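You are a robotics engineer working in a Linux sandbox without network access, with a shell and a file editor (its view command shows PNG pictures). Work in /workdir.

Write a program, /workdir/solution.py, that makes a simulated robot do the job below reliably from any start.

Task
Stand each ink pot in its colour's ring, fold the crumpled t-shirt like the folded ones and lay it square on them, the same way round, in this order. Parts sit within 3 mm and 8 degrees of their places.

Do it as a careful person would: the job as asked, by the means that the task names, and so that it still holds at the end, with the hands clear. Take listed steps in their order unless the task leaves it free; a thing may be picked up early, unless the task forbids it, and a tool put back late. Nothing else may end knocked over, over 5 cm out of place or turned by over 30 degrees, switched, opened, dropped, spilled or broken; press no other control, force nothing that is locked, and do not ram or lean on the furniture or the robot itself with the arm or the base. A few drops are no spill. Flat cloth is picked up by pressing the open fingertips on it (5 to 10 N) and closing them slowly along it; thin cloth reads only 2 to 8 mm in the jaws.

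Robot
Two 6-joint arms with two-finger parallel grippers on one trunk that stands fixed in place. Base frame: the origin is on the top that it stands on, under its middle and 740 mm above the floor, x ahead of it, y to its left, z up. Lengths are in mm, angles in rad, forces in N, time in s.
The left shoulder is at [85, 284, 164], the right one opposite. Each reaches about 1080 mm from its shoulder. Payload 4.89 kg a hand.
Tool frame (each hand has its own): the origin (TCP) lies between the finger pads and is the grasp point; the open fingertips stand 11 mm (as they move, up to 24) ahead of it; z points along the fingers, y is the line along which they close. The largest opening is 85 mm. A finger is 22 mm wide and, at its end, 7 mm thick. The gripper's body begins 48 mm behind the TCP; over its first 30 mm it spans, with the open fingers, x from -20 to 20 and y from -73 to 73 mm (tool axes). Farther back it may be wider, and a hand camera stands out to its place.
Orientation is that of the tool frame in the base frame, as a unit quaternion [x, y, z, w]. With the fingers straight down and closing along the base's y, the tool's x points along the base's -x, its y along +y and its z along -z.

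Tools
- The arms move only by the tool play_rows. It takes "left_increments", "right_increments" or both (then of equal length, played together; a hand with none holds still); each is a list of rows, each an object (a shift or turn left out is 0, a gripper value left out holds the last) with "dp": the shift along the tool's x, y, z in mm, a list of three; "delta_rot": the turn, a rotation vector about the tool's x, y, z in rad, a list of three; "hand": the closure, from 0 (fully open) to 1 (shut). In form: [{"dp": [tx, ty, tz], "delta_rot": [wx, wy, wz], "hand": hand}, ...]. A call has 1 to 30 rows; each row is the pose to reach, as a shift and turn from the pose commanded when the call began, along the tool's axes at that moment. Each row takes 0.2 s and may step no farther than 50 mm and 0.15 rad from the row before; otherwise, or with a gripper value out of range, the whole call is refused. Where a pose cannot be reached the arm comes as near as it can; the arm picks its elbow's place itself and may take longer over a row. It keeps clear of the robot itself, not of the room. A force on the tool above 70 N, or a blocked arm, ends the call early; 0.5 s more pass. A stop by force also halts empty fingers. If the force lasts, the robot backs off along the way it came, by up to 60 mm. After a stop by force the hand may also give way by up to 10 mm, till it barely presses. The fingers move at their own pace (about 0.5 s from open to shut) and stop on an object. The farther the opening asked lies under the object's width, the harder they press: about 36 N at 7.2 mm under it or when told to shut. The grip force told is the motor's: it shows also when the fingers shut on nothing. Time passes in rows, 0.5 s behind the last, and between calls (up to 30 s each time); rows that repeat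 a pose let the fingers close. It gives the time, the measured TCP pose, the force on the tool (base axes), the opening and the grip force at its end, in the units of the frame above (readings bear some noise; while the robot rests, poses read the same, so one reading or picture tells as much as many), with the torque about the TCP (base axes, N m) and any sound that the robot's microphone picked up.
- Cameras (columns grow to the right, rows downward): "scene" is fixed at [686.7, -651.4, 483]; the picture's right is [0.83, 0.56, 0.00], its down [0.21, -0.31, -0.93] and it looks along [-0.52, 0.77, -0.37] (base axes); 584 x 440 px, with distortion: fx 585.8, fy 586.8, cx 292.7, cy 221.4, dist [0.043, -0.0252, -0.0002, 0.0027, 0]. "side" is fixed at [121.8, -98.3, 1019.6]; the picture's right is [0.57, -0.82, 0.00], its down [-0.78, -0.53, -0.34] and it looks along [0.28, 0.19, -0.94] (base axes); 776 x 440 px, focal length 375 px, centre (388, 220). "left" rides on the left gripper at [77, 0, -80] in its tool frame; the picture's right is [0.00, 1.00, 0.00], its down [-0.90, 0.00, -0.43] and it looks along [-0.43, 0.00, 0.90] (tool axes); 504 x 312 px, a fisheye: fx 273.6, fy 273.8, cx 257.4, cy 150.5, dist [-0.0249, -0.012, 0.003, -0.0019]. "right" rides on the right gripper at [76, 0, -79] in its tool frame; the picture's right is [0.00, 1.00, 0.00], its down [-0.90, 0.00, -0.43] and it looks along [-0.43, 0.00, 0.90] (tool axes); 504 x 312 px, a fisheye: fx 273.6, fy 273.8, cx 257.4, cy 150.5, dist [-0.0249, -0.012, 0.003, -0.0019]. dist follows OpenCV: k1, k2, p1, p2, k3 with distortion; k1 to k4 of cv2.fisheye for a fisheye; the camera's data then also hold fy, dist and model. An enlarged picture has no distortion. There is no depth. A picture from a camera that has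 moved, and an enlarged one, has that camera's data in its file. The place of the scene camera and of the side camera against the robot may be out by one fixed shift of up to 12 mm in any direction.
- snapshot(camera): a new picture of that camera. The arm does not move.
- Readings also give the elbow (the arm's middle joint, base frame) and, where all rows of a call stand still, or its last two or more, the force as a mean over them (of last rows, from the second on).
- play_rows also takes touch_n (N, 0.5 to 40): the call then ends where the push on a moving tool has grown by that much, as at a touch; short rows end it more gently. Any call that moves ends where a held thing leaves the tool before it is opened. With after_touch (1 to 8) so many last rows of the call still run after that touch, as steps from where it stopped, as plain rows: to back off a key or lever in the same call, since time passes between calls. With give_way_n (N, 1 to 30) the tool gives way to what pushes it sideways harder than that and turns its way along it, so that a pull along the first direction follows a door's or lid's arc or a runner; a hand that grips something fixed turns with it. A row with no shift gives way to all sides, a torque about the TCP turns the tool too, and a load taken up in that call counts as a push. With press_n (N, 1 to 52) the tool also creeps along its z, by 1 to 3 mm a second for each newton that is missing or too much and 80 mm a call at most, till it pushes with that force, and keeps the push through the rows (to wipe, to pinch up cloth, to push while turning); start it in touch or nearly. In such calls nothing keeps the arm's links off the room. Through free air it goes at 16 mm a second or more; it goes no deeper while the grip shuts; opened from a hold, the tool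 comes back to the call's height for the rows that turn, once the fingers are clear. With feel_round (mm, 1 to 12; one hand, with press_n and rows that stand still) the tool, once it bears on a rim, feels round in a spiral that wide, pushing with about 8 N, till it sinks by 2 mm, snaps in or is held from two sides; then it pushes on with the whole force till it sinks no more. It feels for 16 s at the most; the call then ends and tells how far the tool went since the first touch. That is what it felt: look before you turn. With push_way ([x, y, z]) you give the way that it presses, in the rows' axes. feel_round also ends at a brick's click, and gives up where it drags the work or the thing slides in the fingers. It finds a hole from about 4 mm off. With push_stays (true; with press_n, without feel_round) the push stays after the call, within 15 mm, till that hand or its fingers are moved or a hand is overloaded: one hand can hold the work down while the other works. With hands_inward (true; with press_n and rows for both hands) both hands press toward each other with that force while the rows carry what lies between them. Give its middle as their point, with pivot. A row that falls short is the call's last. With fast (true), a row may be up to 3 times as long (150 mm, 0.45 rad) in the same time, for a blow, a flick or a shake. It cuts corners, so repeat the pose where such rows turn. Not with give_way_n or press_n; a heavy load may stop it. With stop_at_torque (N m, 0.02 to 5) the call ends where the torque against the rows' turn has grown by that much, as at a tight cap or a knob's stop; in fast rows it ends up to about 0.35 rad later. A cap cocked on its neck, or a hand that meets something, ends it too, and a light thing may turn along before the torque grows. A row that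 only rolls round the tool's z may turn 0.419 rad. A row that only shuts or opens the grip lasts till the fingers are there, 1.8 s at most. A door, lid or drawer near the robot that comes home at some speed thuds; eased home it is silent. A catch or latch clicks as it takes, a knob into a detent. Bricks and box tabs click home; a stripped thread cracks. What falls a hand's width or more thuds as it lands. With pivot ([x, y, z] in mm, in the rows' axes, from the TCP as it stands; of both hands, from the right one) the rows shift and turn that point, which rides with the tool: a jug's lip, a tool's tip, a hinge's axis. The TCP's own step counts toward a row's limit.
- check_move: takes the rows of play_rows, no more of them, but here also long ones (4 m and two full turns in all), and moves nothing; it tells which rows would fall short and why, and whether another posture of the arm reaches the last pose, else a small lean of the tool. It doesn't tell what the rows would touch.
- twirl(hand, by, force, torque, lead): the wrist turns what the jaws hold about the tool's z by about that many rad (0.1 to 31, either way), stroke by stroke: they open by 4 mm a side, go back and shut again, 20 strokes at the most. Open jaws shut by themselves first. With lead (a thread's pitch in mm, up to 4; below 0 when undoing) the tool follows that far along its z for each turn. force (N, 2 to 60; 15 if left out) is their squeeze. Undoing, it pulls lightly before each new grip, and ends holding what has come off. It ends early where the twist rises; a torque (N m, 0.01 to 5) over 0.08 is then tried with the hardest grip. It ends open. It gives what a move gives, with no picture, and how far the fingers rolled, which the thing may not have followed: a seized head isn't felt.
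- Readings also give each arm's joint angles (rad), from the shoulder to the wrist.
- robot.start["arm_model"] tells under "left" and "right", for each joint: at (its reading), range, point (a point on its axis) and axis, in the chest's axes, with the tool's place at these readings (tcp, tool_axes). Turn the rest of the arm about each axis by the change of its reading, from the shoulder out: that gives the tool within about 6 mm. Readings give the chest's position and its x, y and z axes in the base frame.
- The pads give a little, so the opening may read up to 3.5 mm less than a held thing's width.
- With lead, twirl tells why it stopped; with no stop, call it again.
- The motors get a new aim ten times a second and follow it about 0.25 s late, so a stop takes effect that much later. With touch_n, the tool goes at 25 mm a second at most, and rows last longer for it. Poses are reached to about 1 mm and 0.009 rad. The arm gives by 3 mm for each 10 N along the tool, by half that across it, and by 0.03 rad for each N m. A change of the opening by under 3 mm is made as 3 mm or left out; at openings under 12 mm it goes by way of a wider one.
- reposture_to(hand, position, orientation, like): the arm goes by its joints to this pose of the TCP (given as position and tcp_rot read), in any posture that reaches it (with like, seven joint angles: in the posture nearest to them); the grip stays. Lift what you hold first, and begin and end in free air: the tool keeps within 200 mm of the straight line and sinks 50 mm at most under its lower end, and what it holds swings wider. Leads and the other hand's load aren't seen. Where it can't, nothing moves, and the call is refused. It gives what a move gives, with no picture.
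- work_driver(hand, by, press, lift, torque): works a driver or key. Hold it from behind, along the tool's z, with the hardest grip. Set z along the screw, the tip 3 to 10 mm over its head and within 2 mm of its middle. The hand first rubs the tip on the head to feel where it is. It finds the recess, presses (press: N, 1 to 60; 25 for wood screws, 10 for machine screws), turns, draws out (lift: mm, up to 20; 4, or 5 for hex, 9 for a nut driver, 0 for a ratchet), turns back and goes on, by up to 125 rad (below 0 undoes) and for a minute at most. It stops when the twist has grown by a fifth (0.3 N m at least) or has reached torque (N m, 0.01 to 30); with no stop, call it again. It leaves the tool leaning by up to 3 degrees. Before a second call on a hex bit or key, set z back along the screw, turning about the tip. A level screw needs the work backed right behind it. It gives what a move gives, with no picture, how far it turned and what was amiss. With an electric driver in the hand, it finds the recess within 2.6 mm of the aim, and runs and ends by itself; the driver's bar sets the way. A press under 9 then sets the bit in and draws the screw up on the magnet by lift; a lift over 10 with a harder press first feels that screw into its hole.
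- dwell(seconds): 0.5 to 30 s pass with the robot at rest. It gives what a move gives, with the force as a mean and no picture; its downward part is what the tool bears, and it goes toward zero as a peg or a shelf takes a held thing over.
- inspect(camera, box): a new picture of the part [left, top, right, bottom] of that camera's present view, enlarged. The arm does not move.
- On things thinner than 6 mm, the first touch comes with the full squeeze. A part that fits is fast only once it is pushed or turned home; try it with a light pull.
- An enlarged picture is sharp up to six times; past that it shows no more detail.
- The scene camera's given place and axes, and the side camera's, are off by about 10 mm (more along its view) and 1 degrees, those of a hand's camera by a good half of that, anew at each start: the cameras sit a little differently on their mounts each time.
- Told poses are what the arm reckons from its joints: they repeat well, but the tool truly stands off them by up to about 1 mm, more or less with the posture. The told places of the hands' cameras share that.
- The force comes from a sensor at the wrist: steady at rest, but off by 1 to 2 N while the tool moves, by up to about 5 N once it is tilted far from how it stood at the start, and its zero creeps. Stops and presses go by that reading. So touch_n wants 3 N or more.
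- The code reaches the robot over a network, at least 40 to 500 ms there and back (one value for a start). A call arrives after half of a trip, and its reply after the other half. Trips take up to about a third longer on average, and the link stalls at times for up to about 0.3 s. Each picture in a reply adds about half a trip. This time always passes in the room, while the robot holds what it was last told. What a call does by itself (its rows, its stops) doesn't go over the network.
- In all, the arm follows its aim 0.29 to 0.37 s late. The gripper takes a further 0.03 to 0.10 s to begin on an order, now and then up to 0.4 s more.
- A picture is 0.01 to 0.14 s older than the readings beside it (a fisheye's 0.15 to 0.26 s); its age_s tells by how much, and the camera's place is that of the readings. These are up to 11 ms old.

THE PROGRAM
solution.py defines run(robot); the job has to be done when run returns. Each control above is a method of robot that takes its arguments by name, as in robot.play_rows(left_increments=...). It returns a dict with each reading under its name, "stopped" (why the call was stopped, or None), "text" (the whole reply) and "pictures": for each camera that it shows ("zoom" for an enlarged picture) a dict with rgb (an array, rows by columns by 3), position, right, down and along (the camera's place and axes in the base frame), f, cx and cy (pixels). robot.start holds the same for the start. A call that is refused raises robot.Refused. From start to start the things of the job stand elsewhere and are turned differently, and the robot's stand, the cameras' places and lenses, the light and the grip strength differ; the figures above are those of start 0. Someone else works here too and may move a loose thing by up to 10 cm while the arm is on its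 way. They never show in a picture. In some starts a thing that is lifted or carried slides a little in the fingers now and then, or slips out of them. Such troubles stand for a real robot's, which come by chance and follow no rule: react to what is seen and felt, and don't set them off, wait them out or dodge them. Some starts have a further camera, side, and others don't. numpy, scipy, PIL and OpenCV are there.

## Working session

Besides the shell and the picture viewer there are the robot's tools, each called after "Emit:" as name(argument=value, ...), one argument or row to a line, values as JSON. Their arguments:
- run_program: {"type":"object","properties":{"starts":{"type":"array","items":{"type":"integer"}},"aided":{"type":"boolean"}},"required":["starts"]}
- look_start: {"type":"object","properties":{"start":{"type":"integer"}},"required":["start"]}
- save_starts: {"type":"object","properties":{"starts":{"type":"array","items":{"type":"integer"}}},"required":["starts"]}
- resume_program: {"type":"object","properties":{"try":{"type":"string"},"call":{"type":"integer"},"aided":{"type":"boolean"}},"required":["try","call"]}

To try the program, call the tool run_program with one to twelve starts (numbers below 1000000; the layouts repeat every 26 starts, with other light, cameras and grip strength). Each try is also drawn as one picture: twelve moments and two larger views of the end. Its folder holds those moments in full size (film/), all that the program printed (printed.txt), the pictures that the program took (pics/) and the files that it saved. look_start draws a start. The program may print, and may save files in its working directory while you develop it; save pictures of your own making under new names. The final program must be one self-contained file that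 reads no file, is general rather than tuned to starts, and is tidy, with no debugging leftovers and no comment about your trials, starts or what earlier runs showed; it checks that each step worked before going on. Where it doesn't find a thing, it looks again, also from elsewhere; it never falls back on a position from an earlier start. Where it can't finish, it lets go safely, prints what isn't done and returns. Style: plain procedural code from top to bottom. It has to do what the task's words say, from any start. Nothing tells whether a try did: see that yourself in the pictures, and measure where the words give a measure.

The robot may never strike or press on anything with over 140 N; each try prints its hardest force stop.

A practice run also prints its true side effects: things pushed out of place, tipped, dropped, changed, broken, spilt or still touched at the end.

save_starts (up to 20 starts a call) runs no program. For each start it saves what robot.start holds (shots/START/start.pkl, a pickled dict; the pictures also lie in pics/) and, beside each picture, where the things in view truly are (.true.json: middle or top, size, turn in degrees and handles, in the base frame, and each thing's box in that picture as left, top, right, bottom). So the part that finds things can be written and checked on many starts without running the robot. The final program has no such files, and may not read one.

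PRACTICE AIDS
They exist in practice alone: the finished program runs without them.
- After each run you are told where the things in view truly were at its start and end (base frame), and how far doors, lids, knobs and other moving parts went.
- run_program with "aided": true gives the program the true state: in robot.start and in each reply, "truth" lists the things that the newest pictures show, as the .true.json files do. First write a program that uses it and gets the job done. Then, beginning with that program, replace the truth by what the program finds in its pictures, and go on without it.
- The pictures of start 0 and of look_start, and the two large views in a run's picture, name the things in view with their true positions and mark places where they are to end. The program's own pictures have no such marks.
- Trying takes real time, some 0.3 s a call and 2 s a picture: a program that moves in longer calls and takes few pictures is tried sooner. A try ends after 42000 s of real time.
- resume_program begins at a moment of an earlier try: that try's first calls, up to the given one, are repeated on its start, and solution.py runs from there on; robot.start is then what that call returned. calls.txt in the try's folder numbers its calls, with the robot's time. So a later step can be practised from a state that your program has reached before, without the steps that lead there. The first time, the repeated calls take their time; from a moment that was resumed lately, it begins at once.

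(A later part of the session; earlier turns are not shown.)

```bash
cd /workdir; cat src/00_head.py src/10_motion.py src/20_arm.py src/25_plan.py
```

```text
import cv2
import numpy as np
from scipy import ndimage, optimize, spatial
from scipy.spatial.transform import Rotation


# ---------------------------------------------------------------- poses and motion

HANDS = ('left', 'right')
UP = np.array([0., 0., 1.])
OPENING = 85.                        # mm between the pads when fully open
TIP = 24.                            # shut fingertips stand this far ahead of the TCP
STATE = {}                           # the robot, its last readings, and what has been found out about the room


class GiveUp(Exception):
    """The job cannot go on."""


def unit(v):
    v = np.asarray(v, float)
    return v / max(np.linalg.norm(v), 1e-9)


def distance(a, b):
    """Distance as seen from above."""
    return float(np.hypot(a[0] - b[0], a[1] - b[1]))


def heading(v):
    return np.degrees(np.arctan2(v[1], v[0]))


def direction(degrees):
    return np.stack([np.cos(np.radians(degrees)), np.sin(np.radians(degrees))], -1)


def wrap(degrees):
    return (degrees + 180) % 360 - 180


def at(xy, z):
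    return np.array([xy[0], xy[1], z], float)


def frame(origin, angle):
    """A flat frame: u runs along the heading `angle`, v to its left."""
    return np.r_[np.asarray(origin, float)[:2], angle]


def place(F, u, v, z=0.):
    u, v, z = np.broadcast_arrays(u, v, z)
    c, s = direction(F[2])
    return np.stack([F[0] + c * u - s * v, F[1] + s * u + c * v, z], -1).astype(float)


def local(F, points):
    c, s = direction(F[2])
    return (np.asarray(points, float)[..., :2] - F[:2]) @ np.array([[c, -s], [s, c]])


def spin(axis, degrees):
    return Rotation.from_rotvec(np.radians(degrees) * unit(axis)).as_matrix()


def down(yaw, pitch=0., roll=0.):
    """Fingers down, the camera on the side opposite to `yaw`; pitch swings the fingers toward `yaw`, roll to its left."""
    return spin(UP, yaw) @ spin([0, 1, 0], -pitch) @ spin([1, 0, 0], roll) @ np.diag([-1., 1., -1.])


def angle_between(R1, R2):
    return float(np.arccos(np.clip((np.trace(R1.T @ R2) - 1) / 2, -1, 1)))


def between(a, b, t):
    turn = Rotation.from_matrix(a[1].T @ b[1]).as_rotvec()
    return a[0] + t * (b[0] - a[0]), a[1] @ Rotation.from_rotvec(t * turn).as_matrix()


def raised(pose_, height):
    return pose_[0] + height * UP, pose_[1]


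def pose(hand):
    reading = STATE['reading']
    return np.array(reading[hand + '_position'], float), Rotation.from_quat(reading[hand + '_tcp_rot']).as_matrix()


def width(hand):
    return STATE['reading'][hand + '_width']


def play(paths, openings=None, **options):
    """Play rows (hand -> poses), with the jaws going to `openings` (hand -> mm, or a list with one entry a row).
    Returns why the hands did not get to the last row, or None."""
    count, scale = len(next(iter(paths.values()))), 3 if options.get('fast') else 1
    for first in range(0, count, 29):
        parts = {hand: path[first:first + 29] for hand, path in paths.items()}
        # An arm that lags may have farther to go to the first row than a row allows.
        lags = any(np.linalg.norm(part[0][0] - pose(hand)[0]) > 49.5 * scale or angle_between(part[0][1], pose(hand)[1]) > 0.149 * scale
                   for hand, part in parts.items())
        arguments = {}
        for hand, part in parts.items():
            p0, R0 = pose(hand)
            gaps = (openings or {}).get(hand)
            rows = []
            for (p, R), gap in [(between((p0, R0), part[0], 0.5), None)] * lags + list(zip(part, gaps[first:] if isinstance(gaps, list) else [gaps] * count)):
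                rows.append({'dp': (R0.T @ (p - p0)).tolist(), 'delta_rot': Rotation.from_matrix(R0.T @ R).as_rotvec().tolist()})
                if gap is not None:
                    rows[-1]['hand'] = float(np.clip(1 - gap / OPENING, 0, 1))
            arguments[hand + '_increments'] = rows
        STATE['reading'] = STATE['robot'].play_rows(**arguments, **options)
        log_call(parts, 0, options)  # DEV
        if STATE['reading']['stopped']:
            return STATE['reading']['stopped']
        ends = [(pose(hand), part[-1]) for hand, part in parts.items()]
        if any(np.linalg.norm(a[0] - b[0]) > 10 or angle_between(a[1], b[1]) > 0.08 for a, b in ends):
            return 'the arm fell short'
    return None


def rows_through(routes, starts, step=48., turn=0.145):
    """Rows through waypoints (hand -> equally many poses), the hands in time with each other. step: mm a row, or one value a waypoint."""
    paths, now = {hand: [] for hand in routes}, dict(starts)
    for k, length in enumerate(np.broadcast_to(step, len(next(iter(routes.values()))))):
        count = int(np.ceil(max(max(np.linalg.norm(route[k][0] - now[hand][0]) / length, angle_between(now[hand][1], route[k][1]) / turn, 1)
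                                for hand, route in routes.items())))
        for hand, route in routes.items():
            paths[hand] += [between(now[hand], route[k], (i + 1) / count) for i in range(count)]
            now[hand] = route[k]
    return paths


def move(routes, step=48., openings=None, **options):
    starts = {hand: pose(hand) for hand in routes}
    return play(rows_through(routes, starts, step, 0.43 if options.get('fast') else 0.145), openings, **options)


def jaws(hands, opening):
    return move({hand: [pose(hand)] for hand in hands}, openings={hand: opening for hand in hands})


# ---------------------------------------------------------------- the arms' shape, and room for it

FOOT = {'left': np.array([60., 420., 164.]), 'right': np.array([60., -420., 164.])}     # where an arm's first two axes meet
UPPER_ARM, FOREARM, WRIST_SIDE, WRIST, TOOL = 425., 392., 133.5, 100., 242.
# Balls (x, y, z, radius) that cover each link in its own axes, with the margin that the robot keeps from itself.
LINKS = [np.array(balls, float) for balls in (
    [(0, 0, -105, 82), (0, 0, 5, 77)],
    [(80, 0, 0, 75), (143, 0, 0, 84), *[(138, y, 0, 56) for y in range(95, 356, 65)], (166, 425, 0, 75), (70, 425, 0, 66)],
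    [*[(7, y, 0, 52) for y in range(10, 336, 65)], (2, 392, 0, 60), (64, 392, 0, 42), (126, 392, 0, 52)],
    [(-48, 0, 0, 44), (0, -28, 0, 50), (0, 34, 0, 47)],
    [(0, 0, -160, 42), (0, 0, -110, 34), (0, 48, -59, 24), (0, -48, -59, 24), (83, 0, -102, 23), (-50, 0, -94, 28), (0, 0, -8, 30), (0, 0, 11, 26)])]
SHOULDER_BALLS, WRIST_BALLS, FINGER_BALLS = 2, 20, 29                                   # where these begin among an arm's balls
TRUNK_BALLS = np.array([(6, 0, 25, 52), (-5, 0, 75, 38), (10, 0, 118, 24), (-70, 0, 118, 32),
                        *[(24 - 0.215 * z, 0, z, 19) for z in range(150, 900, 40)]], float)
SILL_DEPTH, SILL_HEIGHT = 72., 222.  # the window sill that sticks out of the wall behind the arms


def arm_balls(hand, p, R):
    """Balls (x, y, z, radius) that cover the arm with its tool at each of these poses, and the room left in its joints (mm)."""
    p, R = np.reshape(p, (-1, 3)), np.reshape(R, (-1, 3, 3))
    base = FOOT[hand] + 0 * p
    side = -1. if hand == 'left' else 1.
    wrist = p - TOOL * R[:, :, 2]
    x, y, _ = (wrist - base).T
    radius = np.hypot(x, y)
    swing = np.arctan2(y, x) - side * np.arcsin(WRIST_SIDE / np.maximum(radius, WRIST_SIDE + 1))
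    out = np.c_[np.cos(swing), np.sin(swing), 0 * swing]
    across = side * np.cross(UP, out)
    link = side * np.cross(R[:, :, 2], across)
    bend = np.linalg.norm(link, axis=1)
    link /= np.maximum(bend, 1e-6)[:, None]
    forearm_end = wrist - WRIST_SIDE * across - WRIST * link
    h, v = ((forearm_end - base) * out).sum(1), (forearm_end - base)[:, 2]
    span = np.hypot(h, v)
    lift = np.arctan2(v, h) + np.arccos(np.clip((UPPER_ARM ** 2 + span ** 2 - FOREARM ** 2) / (2 * UPPER_ARM * span), -1, 1))
    upper = UPPER_ARM * (np.cos(lift)[:, None] * out + np.sin(lift)[:, None] * UP)
    roll = np.arctan2((R[:, :, 1] * link).sum(1), -(R[:, :, 0] * link).sum(1))
    room = np.min([3 * (UPPER_ARM + FOREARM - 2 - span), span - 150, radius - WRIST_SIDE - 40,
                   300 * (2.95 - abs(roll)), 300 * (bend - 0.3)], axis=0)
    elbow = base + upper
    frames = [(base, np.eye(3)), (base, np.dstack([across, upper / UPPER_ARM])), (elbow, np.dstack([across, (forearm_end - elbow) / FOREARM])),
              (wrist, np.dstack([link, R[:, :, 2]])), (p, R)]
    centres = [origin[:, None] + balls[:, :axes.shape[-1]] @ np.swapaxes(axes, -1, -2) for (origin, axes), balls in zip(frames, LINKS)]
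    return np.dstack([np.hstack(centres), np.tile(np.vstack(LINKS)[:, 3], (len(p), 1))]), room


def gap_between(a, b):
    """Least gap between two sets of balls, over any leading axes."""
    a, b = a.astype(np.float32), b.astype(np.float32)
    square = (a[..., :3] ** 2).sum(-1)[..., :, None] + (b[..., :3] ** 2).sum(-1)[..., None, :] - 2 * a[..., :3] @ np.swapaxes(b[..., :3], -1, -2)
    return (np.sqrt(np.maximum(square, 0)) - a[..., :, None, 3] - b[..., None, :, 3]).min((-1, -2))


def outside(points, F, half):
    """How far points lie outside the rectangle with these half sides, as seen from above."""
    return np.linalg.norm(np.maximum(abs(local(F, points)) - half, 0), axis=-1)


def arm_room(hand, p, R):
    """The arm's balls at each pose, and its least room there: in its joints, to the table, walls, trunk, itself and what stands about."""
    balls, room = arm_balls(hand, p, R)
    moving, links = balls[:, SHOULDER_BALLS:], balls[:, SHOULDER_BALLS:FINGER_BALLS]
    rooms = [room, (links[..., 2] - links[..., 3]).min(1) + 12, gap_between(balls[:, WRIST_BALLS:], balls[:, :9]), gap_between(moving, TRUNK_BALLS)]
    for normal, limit in STATE['walls']:
        gap = limit - moving[..., :2] @ normal
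        if normal[0] < -0.3:
            gap = np.minimum(gap - 25, np.hypot(np.maximum(gap - SILL_DEPTH, 0), np.maximum(abs(moving[..., 2] - SILL_HEIGHT) - 25, 0)))
        rooms.append((gap - moving[..., 3]).min(1) + 6)
    rooms += [(np.hypot(outside(links, F, half), np.maximum(links[..., 2] - top, 0)) - links[..., 3]).min(1) + 12 for F, half, top in STATE['blocks']]
    return balls, np.min(rooms, axis=0)


def clearance(hand, *poses):
    return float(arm_room(hand, [p for p, _ in poses], [R for _, R in poses])[1].min())


def room_along(paths):
    """Least room while the hands play these rows together; a hand without rows stands still."""
    arms = {hand: arm_room(hand, *zip(*paths.get(hand, [pose(hand)]))) for hand in HANDS}
    return float(min(gap_between(arms['left'][0], arms['right'][0]).min(), *(arms[hand][1].min() for hand in paths)))


def other_hand(hand):
    return 'right' if hand == 'left' else 'left'


def outward(hand, p):
    """Heading from the arm's foot to p."""
    return heading(np.asarray(p)[:2] - FOOT[hand][:2])


# ---------------------------------------------------------------- paths that leave room

ROOM = 32.                           # mm of clearance that counts as ample
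TIGHT = 2.                           # and the least that will do


def tilt_to(z):
    """The shortest turn from fingers-down to fingers along z."""
    return spin(np.cross(-UP, z), np.degrees(np.arccos(np.clip(-z[2], -1, 1))))


def swing_of(hand, wrist):
    """Heading of the arm's plane, and the wrist's bearing and distance from the arm's foot."""
    bearing, radius = outward(hand, wrist), max(distance(wrist, FOOT[hand]), WRIST_SIDE + 1)
    return bearing + (1 if hand == 'left' else -1) * np.degrees(np.arcsin(WRIST_SIDE / radius)), bearing, radius


def arc(hand, a, b, bulge):
    """Closely spaced poses from a to b that go round the arm's foot, `bulge` mm wider halfway, and never wind the wrist through its stop."""
    ends = []
    for p, R in (a, b):
        swing, bearing, radius = swing_of(hand, p - TOOL * R[:, 2])
        ends.append(np.r_[bearing, radius, p[2], wrap(heading(-(tilt_to(R[:, 2]).T @ R)[:, 0]) - swing), R[:, 2]])
    poses = []
    for t in np.linspace(0, 1, 17)[1:-1]:
        bearing, radius, z, twist, *along = ends[0] + t * (ends[1] - ends[0])
        wrist, along = at(FOOT[hand][:2] + (radius + bulge * np.sin(np.pi * t)) * direction(bearing), 0), unit(along)
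        poses.append((at(wrist + TOOL * along, z), tilt_to(along) @ down(swing_of(hand, wrist)[0] + twist)))
    return poses + [b]


def spaced(poses, count=None):
    """Rows along a chain of poses, as few as the row limits allow or `count` of them."""
    cost = [max(np.linalg.norm(b[0] - a[0]) / 47, angle_between(a[1], b[1]) / 0.14, 1e-6) for a, b in zip(poses, poses[1:])]
    marks = np.r_[0, np.cumsum(cost)]
    rows = []
    for mark in np.linspace(0, marks[-1], (count or int(np.ceil(marks[-1]))) + 1)[1:]:
        k = min(np.searchsorted(marks, mark, 'right'), len(cost)) - 1
        rows.append(between(poses[k], poses[k + 1], (mark - marks[k]) / cost[k]))
    return rows


def chain_to(hand, start, goal, floor, bulge):
    """Poses from start to goal: straight up to `floor`, across, and straight down."""
    up, over = [(at(p, max(p[2], floor)), R) for p, R in (start, goal)]
    return [start, up] + arc(hand, up, over, bulge) + [goal]


def rest_pose(hand):
    """Out of the way, on the arm's own side."""
    rests = [(at(FOOT[hand][:2] + 480 * direction(bearing), 260), down(bearing)) for bearing in np.arange(40, -40, -10) * (1 if hand == 'left' else -1)]
    return rests[np.argmax(np.minimum(arm_room(hand, *zip(*rests))[1], 2 * ROOM))]


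def room_alone(hand, p, R):
    """The arm's least room at each pose while the other arm rests."""
    balls, room = arm_room(hand, p, R)
    return np.minimum(room, gap_between(balls, arm_balls(other_hand(hand), *rest_pose(other_hand(hand)))[0]))


def orders_of_travel(goals, floor):
    """Ways to reach the goals, the plainest first. Each is a list of stages: the goals of that stage, and the height to keep."""
    for height in (floor, floor + 120):
        yield [(goals, height)]
        for first in HANDS if len(goals) == 2 else ():
            yield [({hand: goals[hand]}, height) for hand in (first, other_hand(first))]
    for height in (floor, floor + 150):
        for first in HANDS:
            second = other_hand(first)
            yield [({hand: goal}, height) for hand, goal in ((first, rest_pose(first)), (second, goals.get(second)), (first, goals.get(first))) if goal]
        yield [({hand: rest_pose(hand) for hand in HANDS}, height), (goals, height)]


def parted(poses, gap):
    """Poses of both hands, each moved by `gap` away from the other."""
    away = at(unit(unit((poses['left'][0] - poses['right'][0])[:2]) + [0, 1]), 0)
    return {hand: (poses[hand][0] + side * gap * away, poses[hand][1]) for hand, side in zip(HANDS, (1, -1))}


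def ways_of_travel(goals, floor):
    """The orders of travel, then the same with wider arcs, and with the hands parting first or closing in at last."""
    for bulge in (0, 80, -60):
        yield from ((bulge, stages) for stages in orders_of_travel(goals, floor))
    for before, after in ((0, 60), (60, 0), (60, 60), (0, 120), (120, 0)) if len(goals) == 2 else ():
        first = [(parted({hand: pose(hand) for hand in HANDS}, before), floor)] * bool(before)
        yield from ((0, first + stages + [(goals, 0)] * bool(after)) for stages in orders_of_travel(parted(goals, after), floor))


def plan_travel(goals, floor, wanted, slowness=1):
    best = -1e9, None
    for bulge, stages in ways_of_travel(goals, floor):
        where, paths = {hand: pose(hand) for hand in HANDS}, {hand: [] for hand in HANDS}
        for targets, height in stages:
            chains = {hand: chain_to(hand, where[hand], goal, height, bulge) for hand, goal in targets.items()}
            count = slowness * max(len(spaced(chain)) for chain in chains.values())
            for hand in HANDS:
                paths[hand] += spaced(chains[hand], count) if hand in chains else [where[hand]] * count
            where.update(targets)
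        paths = {hand: paths[hand] for hand in HANDS if any(hand in targets for targets, _ in stages)}
        room = room_along(paths)
        if room > best[0] + 3:
            best = room, paths
        if room >= min(wanted, room_along({hand: path[:1] + path[-1:] for hand, path in paths.items()}) - 3):
            break
    log('   travel room', best[0]); best[0] < 5 and why_room(best[1])  # DEV
    if best[0] < min(TIGHT, room_along({hand: [pose(hand)] for hand in goals})) - 5:
        raise GiveUp('the arms have no room to get where they have to')
    return best[1]


def travel(goals, floor=120., openings=None, slowness=1):
    """Bring the hands to their goals (hand -> pose) through free air. Returns None, or why the call was stopped."""
    for attempt in range(3):
        paths = plan_travel(goals, floor + 40 * attempt, ROOM * (1 + attempt), slowness)
        count = len(next(iter(paths.values())))
        late = {hand: [None] * min(2, count - 1) + [gap] * count for hand, gap in (openings or {}).items()}
        why = play(paths, late)
        if why is None or STATE['reading']['stopped']:
            return why
        if attempt == 1:
            play(plan_travel({hand: rest_pose(hand) for hand in HANDS}, floor, ROOM))
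    raise GiveUp('the arms cannot get where they have to')


def travel_alone(hand, goal, floor=120., opening=None):
    """One hand goes to its goal while the other makes way."""
    return travel({hand: goal, other_hand(hand): rest_pose(other_hand(hand))}, floor, None if opening is None else {hand: opening})


def tip_pose(tip, R):
    """The pose at which the lowest edge of the shut fingertips is as high as `tip`, and their middle is over it."""
    return np.asarray(tip, float) - TIP * R[..., 2] + UP * 11 * abs(R[..., 2, :1]), R


TILTS = np.array([(pitch, roll) for roll in (0, 15, -15, 30, -30, 45, -45) for pitch in (0, 10, -10, 20, -20, 32, -32, 45, -45, 58, -58)])
TILTED = np.array([down(0, *tilt) for tilt in TILTS])


def crowding(room):
    return np.maximum(ROOM - room, 0) ** 2 / 4


def leanings(hand, track, turn, keep):
    """For each waypoint the likeliest tilts of this hand: their costs, numbers, positions, rotations and arm balls."""
    frames = []
    for n, (x, y, z, closing) in enumerate(track):
        # On the table both fingertips must touch, and near it an opening finger must not dig in.
        count = 9 if n == 0 else 55 if n == len(track) - 1 or z < 20 else len(TILTS)
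        p, R = tip_pose([x, y, z], spin(UP, closing + turn) @ TILTED[:count])
        balls, room = arm_room(hand, p, R)
        if n in (0, len(track) - 1):
            room = np.minimum(room, arm_room(hand, p + 80 * UP, R)[1] + 10)       # the hand comes and goes from above
        cost = np.hypot(*TILTS[:count].T) ** 2 / (50 if n == 0 else 150 if n == len(track) - 1 else 600) + crowding(room)
        cost += 2 * abs(abs(turn) - 90) * (n == 0)
        best = np.argsort(cost)[:keep]
        if room.max() < TIGHT - 5:
            return None
        frames.append((cost[best], best, p[best], R[best], balls[best, SHOULDER_BALLS:]))
    return frames


def least_cost(frames):
    return sum(frame_[0][0] for frame_ in frames)


def ways_to_follow(hand, track, keep):
    """The leanings for either way round of the hand; where both are cramped, also for pinches that are a little askew."""
    ways = []
    for turns in ((90, -90), (70, 110, -70, -110)):
        if min(map(least_cost, ways), default=1e9) > 70:
            ways += filter(None, (leanings(hand, track, turn, keep) for turn in turns))
    return sorted(ways, key=least_cost)[:3]


def lean_together(first, second):
    """The smoothest run of tilts for both hands that keeps the arms apart: its cost, and each hand's poses."""
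    totals = []
    for n, (a, b) in enumerate(zip(first, second)):
        total = a[0][:, None] + b[0][None] + crowding(gap_between(a[4][:, None], b[4][None]))
        if n:
            total = total + ((totals[-1][:, None] + change(first, n)[:, :, None]).min(0)[:, :, None] + change(second, n)).min(1)
        totals.append(total)
    picks = [np.unravel_index(totals[-1].argmin(), totals[-1].shape)]
    for n in range(len(totals) - 1, 0, -1):
        before = totals[n - 1] + change(first, n)[:, picks[0][0], None] + change(second, n)[None, :, picks[0][1]]
        picks.insert(0, np.unravel_index(before.argmin(), before.shape))
    return totals[-1].min(), [[(f[2][pick[k]], f[3][pick[k]]) for f, pick in zip(frames, picks)] for k, frames in enumerate((first, second))]


def change(frames, n):
    """Cost of going from each tilt at the waypoint before n to each tilt at n."""
    length = np.linalg.norm(frames[n][2].mean(0) - frames[n - 1][2].mean(0))
    return ((TILTS[frames[n - 1][1]][:, None] - TILTS[frames[n][1]][None]) ** 2).sum(2) / (30 + length)


def crossed(spots):
    """Whether the arms would have to reach across each other, which they cannot do from apart."""
    return all(side * wrap(outward(hand, spots[hand]) - outward(hand, spots[other_hand(hand)])) < 0 for hand, side in zip(HANDS, (1, -1)))


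def room_of(plan):
    return room_along(rows_through(plan, {hand: poses[0] for hand, poses in plan.items()}, 30))


def plan_grips(tracks, keep=24, limit=1e9):
    """Which hand follows which of two tracks, and how it leans on the way. A track's waypoints are x, y, z of the fingertips and the
    heading along which the fingers close; the first is where they pinch. Returns a cost and hand -> poses, or None."""
    best = limit, None
    for hands in (HANDS, HANDS[::-1]):
        if any(crossed({hand: track[n] for hand, track in zip(hands, tracks)}) for n in (0, -1)):
            continue
        options = []
        for hand, track in zip(hands, tracks):
            options.append(ways_to_follow(hand, track, keep) if all(options) else [])
        for first in options[0]:
            for second in options[1]:
                if least_cost(first + second) < best[0]:
                    cost, poses = lean_together(first, second)
                    plan = dict(zip(hands, poses))
                    cost += 2 * crowding(room_of(plan)) if cost < best[0] else 0
                    if cost < best[0]:
                        best = cost, plan
    return best
```

```bash
cd /workdir; cat src/60_cloth.py; cat dev/devlib.py; ls runs runs/039*
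```

```text
# ---------------------------------------------------------------- seeing cloth

PIXEL = 1.5                          # mm, in the views from above that outlines are taken from
LENGTH, BODY, CUFF = 430., 157., 110.    # the shirt's length and half width, and how far below the collar the cuffs begin


def cloth_patch(pictures, middle, z, keep_off=()):
    """The patch of cloth about `middle`, put together from these pictures: its points, its outline (anticlockwise),
    how vivid it is at each point, and the share of the outline that was in plain view. None if there is no cloth."""
    offsets = np.arange(-340, 340, PIXEL)
    grid = place(frame(middle, 0), offsets[:, None], offsets[None])[..., :2]
    free = np.all([on_table(grid) > -5] + [outside(grid, F, half) > 6 for F, half in keep_off], axis=0)
    cloth, known, vivid = np.zeros(free.shape, bool), np.zeros(free.shape, bool), np.zeros(free.shape)
    for picture in pictures:
        rgb, seen = plan_view(picture, frame(middle, 0), offsets, offsets, z)
        new = ndimage.binary_erosion(seen, iterations=3) & ~known
        cloth[new] = cloth_mask(rgb, seen & free, PIXEL)[new]
        vivid[new] = np.linalg.norm(tints(rgb)[0] - [0.04, -0.07], axis=2)[new]
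        known |= new
    labels, count = ndimage.label(ndimage.binary_fill_holes(cloth))
    if not count:
        return None
    mask = labels == 1 + np.argmax(ndimage.sum(np.exp(-(offsets[:, None] ** 2 + offsets ** 2) / 150 ** 2), labels, range(1, count + 1)))
    j, i = max(cv2.findContours(mask.astype(np.uint8), cv2.RETR_EXTERNAL, cv2.CHAIN_APPROX_NONE)[0], key=len)[:, 0].T
    outline = grid[i, j]
    turning = cv2.contourArea(outline.astype(np.float32), True)
    return {'points': grid[mask], 'outline': outline[::1 if turning > 0 else -1], 'vivid': vivid[mask],
            'plain': ndimage.binary_erosion(known, iterations=3)[i, j].mean(), 'area': mask.sum() * PIXEL ** 2}


def find_sleeves(outline):
    """The sleeves are the lobes at both ends of the longest stretch of outline without a notch, which is the shoulder line.
    Returns a pinch (x, y, closing) on the left and on the right one, as seen from the shoulders; or None."""
    hull = np.sort(cv2.convexHull(outline.astype(np.float32), returnPoints=False)[:, 0])
    notches = []
    for a, b in zip(hull, np.r_[hull[1:], hull[0] + len(outline)]):
        stretch = outline[np.arange(a, b + 1) % len(outline)]
        depths = local(frame(stretch[0], heading(stretch[-1] - stretch[0])), stretch)[:, 1]
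        if depths.max() > 20:
            notches.append((a, b))
    if len(notches) < 2:
        return None
    before, after = max(zip(notches, notches[1:] + notches[:1]), key=lambda pair: (pair[1][0] - pair[0][1]) % len(outline))
    shoulders = np.roll(outline, -before[1], 0)[:(after[0] - before[1]) % len(outline) + 1]
    pinches = []
    for line, inward in ((shoulders, 90), (shoulders[::-1], -90)):
        # The pinch goes across the sleeve's upper edge, a little short of the corner of the cuff.
        near = line[:np.argmax(np.linalg.norm(line - line[0], axis=1) > 90) + 1]
        corner = np.argmax(near @ direction(heading(near[-1] - near[len(near) // 2]) - 1.45 * inward))
        upper = line[corner:][np.linalg.norm(line[corner:] - line[corner], axis=1) < 42]
        across = heading(upper[-1] - upper[0]) + inward
        pinches.append(np.r_[upper.mean(0) + 15 * direction(across), across])
    return pinches


def find_pile(patch):
    """The pile's frame, with u toward the collar, and its half sides."""
    middle, sides, angle = cv2.minAreaRect(patch['outline'].astype(np.float32))
    F, half = frame(middle, angle + 90 * (sides[1] > sides[0])), np.array([max(sides), min(sides)]) / 2
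    q = local(F, patch['points'])
    # The neck is scooped out of the collar end, and the print lies toward the other.
    scoops = [(side * q[abs(abs(q[:, 1]) - 55) < 15, 0]).max() - (side * q[abs(q[:, 1]) < 15, 0]).max() for side in (1, -1)]
    printed = (patch['vivid'] > 0.35) & (abs(q) < half - 20).all(1)
    votes = (scoops[0] - scoops[1]) / 8 - (q[printed, 0].mean() / 25 if printed.sum() > 100 else 0)
    log('pile', F, 2 * half, 'scoops', scoops, 'votes x10', 10 * votes)  # DEV
    return frame(F, F[2] + 180 * (votes < 0)), half


def print_area(patch):
    """How much of the print on the shirt's front shows, in square mm."""
    return (patch['vivid'] > 0.35).sum() * PIXEL ** 2


def look_at_cloth(middle, axis, radius, z=4., keep_off=None, hands=HANDS):
    """Look down on the cloth within `radius` of a place, from further sides while part of its outline is hidden. Returns its patch."""
    height, lead = max(2.15 * radius, 380), 8
    views = [(*viewpoint(hand, middle, axis + turn, height, lead), hand) for hand in hands for turn in (0, 90, 180, 270)]
    views = [(cost + 12 * (hand != 'left') + abs(wrap(heading(-view[1][:, 0]) - outward(hand, middle))) / 15, view, hand) for cost, view, hand in views]
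    pictures, patch = [], None
    for cost, view, hand in sorted(views, key=lambda option: option[0])[:3]:
        if cost > 130 or patch is not None and patch['plain'] > 0.97:
            break
        travel_alone(hand, view, opening=OPENING)
        lens = STATE['robot'].start['pictures'][hand]
        column, row, half = lens['cx'], lens['cy'] - lens['f'] * np.radians(lead), 1.1 * lens['f'] * np.arctan(radius / height)
        box = np.clip([column - half, row - half, column + half, row + half], 0, lens['rgb'].shape[1::-1] * 2)
        pictures.append(take(hand, None if pictures else [int(edge) for edge in box]))
        patch = cloth_patch(pictures, middle, z, [block[:2] for block in STATE['blocks']] if keep_off is None else keep_off)
        log('look', hand, cost, patch and (patch['area'] / 100, 100 * patch['plain'])); true_shirt(); dev_outline(pictures[0], patch, z)  # DEV
    if patch is None:
        raise GiveUp('the cloth is not to be seen')
    return dict(patch, picture=pictures[0])


def match_camera(hand, heap):
    """Find how a camera that saw too little of the rack sits on its mount: it has to see the heap's outline where the other one does."""
    tag('match')  # DEV
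    anchor, patch = [look_at_cloth(heap, outward(h, heap), 210, 8., hands=[h]) for h in (other_hand(hand), hand)]
    nearest = spatial.cKDTree(anchor['outline']).query
    pixels = project(patch['picture'], np.c_[patch['outline'], np.full(len(patch['outline']), 8.)][::5])

    def misses(mount):
        return np.r_[0.15 * nearest(on_plane(mounted(patch['picture'], mount), pixels, 8.)[:, :2])[0], 0.4 * mount / MOUNT_PLAY]

    fit = optimize.least_squares(misses, np.zeros(6), loss='soft_l1', f_scale=0.4, diff_step=0.05, x_scale=MOUNT_PLAY)
    log('match', fit.x[:3], 10 * fit.x[3:], 'median miss x10', 10 * np.median(fit.fun[:-6]) / 0.15)  # DEV
    if (abs(fit.x) < 3 * MOUNT_PLAY).all():
        STATE['mount'][hand] = fit.x


def extent(q, axis, at_, band=3.):
    """The least and greatest coordinate along `axis` of the points whose other coordinate is near `at_`."""
    off = abs(q[:, 1 - axis] - at_)
    near = q[off <= max(band, off.min()), axis]
    return np.array([near.min(), near.max()])


def edge_at(q, axis, end, stations):
    """Where the low (0) or high (1) edge along `axis` lies, over these stations of the other coordinate."""
    return float(np.median([extent(q, axis, station)[end] for station in stations]))


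def hem_corners(patch, F):
    """The left and the right corner of the hem, which lies toward low u."""
    q = local(F, patch['outline'])
    corners = [q[np.argmax(side * q[:, 1] - 1.2 * q[:, 0])] for side in (1, -1)]
    q = local(F, patch['points'])
    # A corner may be rounded or tucked in: go by the edges that meet in it.
    return [place(F, edge_at(q, 0, 0, v - side * np.arange(8, 26, 4)), edge_at(q, 1, (side + 1) // 2, u + np.arange(8, 26, 4)))[:2]
            for side, (u, v) in zip((1, -1), corners)]


def collar_tips(q):
    """The two points, left and right of the neck, at which the shirt reaches farthest along u."""
    halves = [q[side * q[:, 1] >= min(10, (side * q[:, 1]).max())] for side in (1, -1)]
    return np.array([half[half[:, 0] > half[:, 0].max() - 5].mean(0) + [2, 0] for half in halves])


def shirt_frame(patch, F):
    """The frame of a shirt that lies at full length, roughly as F: u toward the collar, the origin between its tips.
    Also returns the u of the hem."""
    for _ in range(2):
        q = local(F, patch['points'])
        hem, tips = edge_at(q, 0, 0, np.arange(-60, 61, 20)), collar_tips(q)
        collar = tips.mean(0)
        stations = hem + np.arange(40, 221, 20)
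        edges = np.array([extent(q, 1, u) for u in stations])
        lopsided = 1.4 * BODY < np.median(np.diff(edges)) < 1.85 * BODY             # only the left side is folded in: go by the right
        middles = edges[:, 0] + BODY + 3 if lopsided else edges.mean(1)
        trust = 0.1 + 2 * (80 < tips[0, 1] - tips[1, 1] < 150)
        slope, offset = np.polyfit(np.r_[stations, collar[0]], np.r_[middles, collar[1]], 1, w=[1] * len(stations) + [trust])
        F = frame(place(F, collar[0], offset + slope * collar[0]), F[2] + np.degrees(np.arctan(slope)))
    log('frame', F, 'hem', hem - collar[0], 'tips', tips, 'edges', [extent(q, 1, u) for u in collar[0] - np.array([40, 100, 200, 300, 390])])  # DEV
    return F, hem - collar[0]


def side_holds(patch, F, side, line):
    """Where to take what lies beyond `line` on one side of the shirt, as u and the edge's distance from the middle: toward the hem and
    toward the cuff, or in one place if it is too short for both hands."""
    q = local(F, patch['points']) * [1, side]
    flap = q[q[:, 1] > min(line + 16, q[:, 1].max() - 10)]
    stations = [flap[:, 0].min() + 20, min(flap[:, 0].max() - 15, -CUFF)]
    holds = [(u, extent(q, 1, u, 7)[1]) for u in stations]
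    if stations[1] - stations[0] > 170 and min(edge for _, edge in holds) > line + 12:
        return holds
    return [(flap[flap[:, 1] > flap[:, 1].max() - 8, 0].mean(), flap[:, 1].max() - 2)]


def has_moved(hand, patch, spot):
    """Whether the cloth about this spot now lies otherwise than its patch says, as the hand's camera sees it from close by."""
    offsets = np.arange(-90, 90, PIXEL)
    rgb, seen = plan_view(take(hand), frame(spot, 0), offsets, offsets, 5.)
    cells = np.round((patch['points'] - spot[:2] + 90) / PIXEL).astype(int)
    was = np.zeros(seen.shape, bool)
    was[tuple(cells[((cells >= 0) & (cells < len(offsets))).all(1)].T)] = True
    grid = place(frame(spot, 0), offsets[:, None], offsets[None])
    seen &= np.all([on_table(grid) > 0] + [outside(grid, F, half) > top for F, half, top in STATE['blocks']], axis=0)
    near = ndimage.binary_erosion(seen, iterations=4) & (np.hypot(offsets[:, None], offsets) < 60)
    differs = opened(near & (cloth_mask(rgb, seen, PIXEL) != closed(was, 1)), 9 / PIXEL)
    log('   moved?', differs.sum() * PIXEL ** 2, 'of', near.sum() * PIXEL ** 2)  # DEV
    return differs.sum() > 0.2 * near.sum()

import os, time, pickle, json, threading
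START = int(os.getcwd().split('start')[-1].split('_')[0]) if 'start' in os.getcwd() else 0
T0 = time.time()
def fmt(x):
    if isinstance(x, dict): return {k: fmt(v) for k, v in x.items()}
    if isinstance(x, (list, tuple)): return [fmt(v) for v in x]
    return np.round(np.asarray(x, float), 1).tolist() if isinstance(x, (np.ndarray, np.floating, float)) else x
def log(*a):
    with open('log.txt', 'a') as f: print(*[fmt(x) for x in a], file=f)
def _bark():
    log('WATCHDOG'); os._exit(3)
_dog = threading.Timer(float(os.environ.get('DOG', 5400)), _bark); _dog.daemon = True; _dog.start()
def log_call(paths, first, options):
    r = STATE['reading']; STATE['ncall'] = STATE.get('ncall', 0) + 1
    err = {h: np.linalg.norm(pose(h)[0]-paths[h][:first+30][-1][0]) for h in paths}
    log(f"  #{STATE['ncall']} t={r['time_s']} real={time.time()-T0:.0f} rows={len(next(iter(paths.values())))}", options or '',
        *[f"{h[0]}:{np.round(pose(h)[0]).astype(int).tolist()} e={err[h]:.0f} F={np.round(r[h+'_force'],1).tolist()} {r.get(h+'_torque') if options else ''} w={width(h)}" for h in paths], (r['stopped'] or '')[:80], r.get('sound') or '')
    if max(err.values()) > 10 and not options.get('press_n') and not options.get('touch_n'):
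        log('  TEXT', r['text'][:200].replace('\n', ' | '), '...', r['text'][-400:].replace('\n', ' | '))
        pickle.dump((paths, {k: v for k, v in r.items() if k != 'pictures'}), open(f"short{STATE['ncall']}.pkl", 'wb'))
def note_truth(r):
    for t in r.get('truth') or []: STATE.setdefault('truth', {})[t['name']] = t
def note_picture(p, reply):
    STATE['ncall'] = STATE.get('ncall', 0) + 1; note_truth(reply)
    os.makedirs('my', exist_ok=True); STATE['nkeep'] = STATE.get('nkeep', 0) + 1
    n = f"my/{STATE['nkeep']:03d}_{STATE.get('tag', 'pic')}"
    cv2.imwrite(n + '.png', p['rgb'][:, :, ::-1])
    pickle.dump((p, {k: v for k, v in STATE['reading'].items() if k not in ('pictures', 'arm_model')}, dict(STATE.get('truth', {}))), open(n + '.pkl', 'wb'))
    log('  pic', n, 'call', STATE['ncall'])
def tag(t): STATE['tag'] = t
def true_shirt(tag=''):
    t = STATE.get('truth', {}).get('crumpled cream t-shirt')
    if t: log(tag, 'TRUTH', {k: np.round(v).astype(int).tolist() if isinstance(v, list) else v for k, v in t.items() if k not in ('name', 'box', 'corners')})
def true_at(name):
    t = STATE.get('truth', {}).get(name)
    return None if t is None else np.array(t['centre'])
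def dev_scene(t='mid', cam='scene'):
    r = STATE['robot'].snapshot(camera=cam); note_truth(r); STATE['ncall'] += 1
    os.makedirs('my', exist_ok=True); STATE['nkeep'] = STATE.get('nkeep', 0) + 1
    cv2.imwrite(f"my/{STATE['nkeep']:03d}_{t}.png", r['pictures'][cam]['rgb'][:, :, ::-1])
RACK_AT = {0:(377,-175,0),1:(285,-36,45),2:(532,211,45),3:(327,-325,0),5:(327,-225,0),9:(214,-107,45),11:(532,211,45),12:(567,246,45),14:(567,246,45),15:(532,211,45),16:(567,246,45),21:(532,211,45),22:(277,-175,0),23:(377,-275,0),24:(327,-225,0),25:(327,-225,0)}
def table_frame(s=None):
    x, y, a = RACK_AT.get((START if s is None else s) % 26, RACK_AT[0])
    return frame(place(frame((x, y), -a), -377, 175), -a)
def true_room(s=None):
    T = table_frame(s); U, V = direction(T[2]), direction(T[2] + 90)
    STATE['walls'] = [(np.array([-1., 0]), 235.), (-U, -U @ place(T, -235, 0)[:2]), (V, V @ place(T, 0, 825)[:2])]
    return T
def variant():
    for f in ([] if 'V' in os.environ else sorted(os.listdir('/workdir/queue'))):
        try: os.rename('/workdir/queue/' + f, 'variant_' + f)
        except OSError: continue
        log('VARIANT', f, time.strftime('%H:%M:%S')); return f
    return os.environ.get('V', 'A')
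def dev_pot(p):
    P = [np.array(t['centre']) for n, t in STATE.get('truth', {}).items() if n.endswith(' ink pot')]
    return None if p is None or not P else min((q[:2] - p for q in P), key=np.linalg.norm)
def dev_outline(p, patch, z):
    if patch is None: return
    im = p['rgb'][:, :, ::-1].copy(); im[p['clear'] == 0] //= 2
    for x, y in project(p, np.c_[patch['outline'], np.full(len(patch['outline']), z)])[::2]: cv2.circle(im, (int(round(x)), int(round(y))), 0, (255, 0, 255))
    cv2.imwrite(f"my/{STATE['nkeep']:03d}_{STATE.get('tag')}_o.jpg", im)
def dev_keep(**kw):
    K = STATE.setdefault('kept', {}); K.update(kw)
    pickle.dump((dict(K), {k: v for k, v in STATE.items() if k in ('walls', 'blocks', 'edges', 'mount', 'rack', 'ncall', 'nkeep')}), open(f"keep{STATE['ncall']}.pkl", 'wb')); log('KEPT at call', STATE['ncall'])
def why_room(paths):
    B = {}
    for h in HANDS:
        p, R = zip(*paths.get(h, [pose(h)])); balls, room = arm_balls(h, p, R); B[h] = balls; m = balls[:, 2:]; k = balls[:, 2:FINGER_BALLS]
        parts = dict(joint=room, table=(k[..., 2] - k[..., 3]).min(1) + 12, self=gap_between(balls[:, WRIST_BALLS:], balls[:, :9]), trunk=gap_between(m, TRUNK_BALLS))
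        parts.update({f'wall{j}': ((lambda g: g if n[0] > -.3 else np.minimum(g - 25, np.hypot(np.maximum(g - 72, 0), np.maximum(abs(m[..., 2] - 222) - 25, 0))))(l - m[..., :2] @ n) - m[..., 3]).min(1) + 6 for j, (n, l) in enumerate(STATE['walls'])})
        parts.update({f'block{j}': (np.hypot(outside(k, F, half), np.maximum(k[..., 2] - top, 0)) - k[..., 3]).min(1) + 12 for j, (F, half, top) in enumerate(STATE['blocks'])})
        low = {k: (int(v.min()), int(v.argmin()), p[v.argmin()].round().tolist()) for k, v in parts.items() if v.min() < 20}
        low and log('      why', h, len(p), low)
    g = gap_between(B['left'], B['right']); g.min() < 20 and log('      why arms', g.min(), int(g.argmin()))
DEVOPT = dict(skip=set(), offsets={})
def dev_skip(what): return what in DEVOPT['skip']
def dev_offset(k): return np.array(DEVOPT['offsets'].pop(k, (0., 0.)))
def dev_end(pile):
    if not DEVOPT.get('end'): return
    best = None
    for yaw in pile[2] + np.array([-90, 90, -60, -120, 180]):
        R = down(yaw, 38); p = at(pile, 55) - 270 * (R @ [-0.43, 0, 0.9]) - R @ [77., 0, -80]
        if room_alone('left', p, R)[0] > 20:
            try: travel_alone('left', (p, R), opening=OPENING)
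            except GiveUp: return
            tag('endside'); take('left', [110, 50, 400, 260]); return
def dev_topple(hands, colours, pots, heap):
    done = []
    for k in DEVOPT.get('topple', ()):
        if pots[k] is None: continue
        STATE['blocks'] = [(STATE['rack'], RACK_HALF, RACK_TOP)] + [(frame(p, 0), 12., 54.) for n, p in pots.items() if n != k and p is not None]
        grip = pick_pot(k, hands, colours, pots, heap)
        if grip:
            pitch = np.degrees(np.arcsin(pose(grip[0])[1][2, 0]))
            pots[k] = put_pot_down(grip[0], neighbours_of(k, pots, heap), pitch - 55 if pitch > -5 else pitch + 55); leave_pot(grip[0]); done.append(k)
    pots.update(dict.fromkeys(done)); done and log('TOPPLED', done)
runs:
003_start0
004_start0
005_start12
005_start2
005_start3
005_start9
006_start0
006_start10
006_start13
006_start17
006_start18
006_start19
006_start20
006_start26
006_start4
006_start6
006_start7
006_start8
007_start1
008_start1
009_start1
010_start1
011_start1
012_start1
013_start1
014_start1
015_start1
016_start1
017_start1
018_start1
019_start105
019_start27
019_start53
019_start79
020_start1
021_start1
022_start1
023_start1
024_start1
025_start1
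026_start1
027_start0
027_start1
028_start0
028_start2
028_start9
029_start0
029_start1
029_start2
029_start22
029_start3
029_start4
029_start8
029_start9
030_start0
030_start17
030_start23
030_start6
031_start0
031_start26
031_start52
032_start29
032_start31
032_start34
032_start35
033_start34
034_start34
035_start48
035_start57
035_start58
035_start61
036_start50
036_start54
036_start55
036_start56
036_start59
036_start60
036_start62
036_start65
036_start74
036_start78
036_start83
036_start87
037_start100
037_start101
037_start102
037_start104
037_start107
037_start108
037_start109
037_start111
037_start112
037_start113
037_start114
037_start117
038_start133
038_start136
038_start137
038_start138
038_start139
038_start140
038_start147
038_start148
038_start149
038_start150
038_start152
038_start155
039_start156
039_start159
039_start160
039_start161
039_start162
039_start163
039_start169
039_start173
039_start174
039_start175
039_start179
039_start180

runs/039_start156:
calls.txt
film
film.png
keep125.pkl
keep133.pkl
keep87.pkl
log.txt
my
pics
printed.txt
solution.py

runs/039_start159:
calls.txt
film
film.png
keep115.pkl
keep124.pkl
keep75.pkl
log.txt
my
pics
printed.txt
solution.py

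runs/039_start160:
calls.txt
film
film.png
keep123.pkl
keep131.pkl
keep84.pkl
log.txt
my
pics
printed.txt
solution.py

runs/039_start161:
calls.txt
film
film.png
keep113.pkl
keep123.pkl
keep73.pkl
log.txt
my
pics
printed.txt
solution.py

runs/039_start162:
calls.txt
film
film.png
keep113.pkl
keep122.pkl
keep73.pkl
log.txt
my
pics
printed.txt
solution.py

runs/039_start163:
calls.txt
film
film.png
keep118.pkl
keep127.pkl
keep79.pkl
log.txt
my
pics
printed.txt
solution.py

runs/039_start169:
calls.txt
film
film.png
keep112.pkl
keep120.pkl
keep73.pkl
log.txt
my
pics
printed.txt
solution.py

runs/039_start173:
calls.txt
film
film.png
keep121.pkl
keep129.pkl
keep81.pkl
log.txt
my
pics
printed.txt
solution.py

runs/039_start174:
calls.txt
film
film.png
keep112.pkl
keep120.pkl
keep73.pkl
log.txt
my
pics
printed.txt
solution.py

runs/039_start175:
calls.txt
film
film.png
keep124.pkl
keep132.pkl
keep139.pkl
keep85.pkl
log.txt
my
pics
printed.txt
short66.pkl
solution.py

runs/039_start179:
calls.txt
film
film.png
keep112.pkl
keep121.pkl
keep75.pkl
log.txt
my
pics
printed.txt
solution.py

runs/039_start180:
calls.txt
film
film.png
keep119.pkl
keep129.pkl
keep79.pkl
log.txt
my
pics
printed.txt
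solution.py
```

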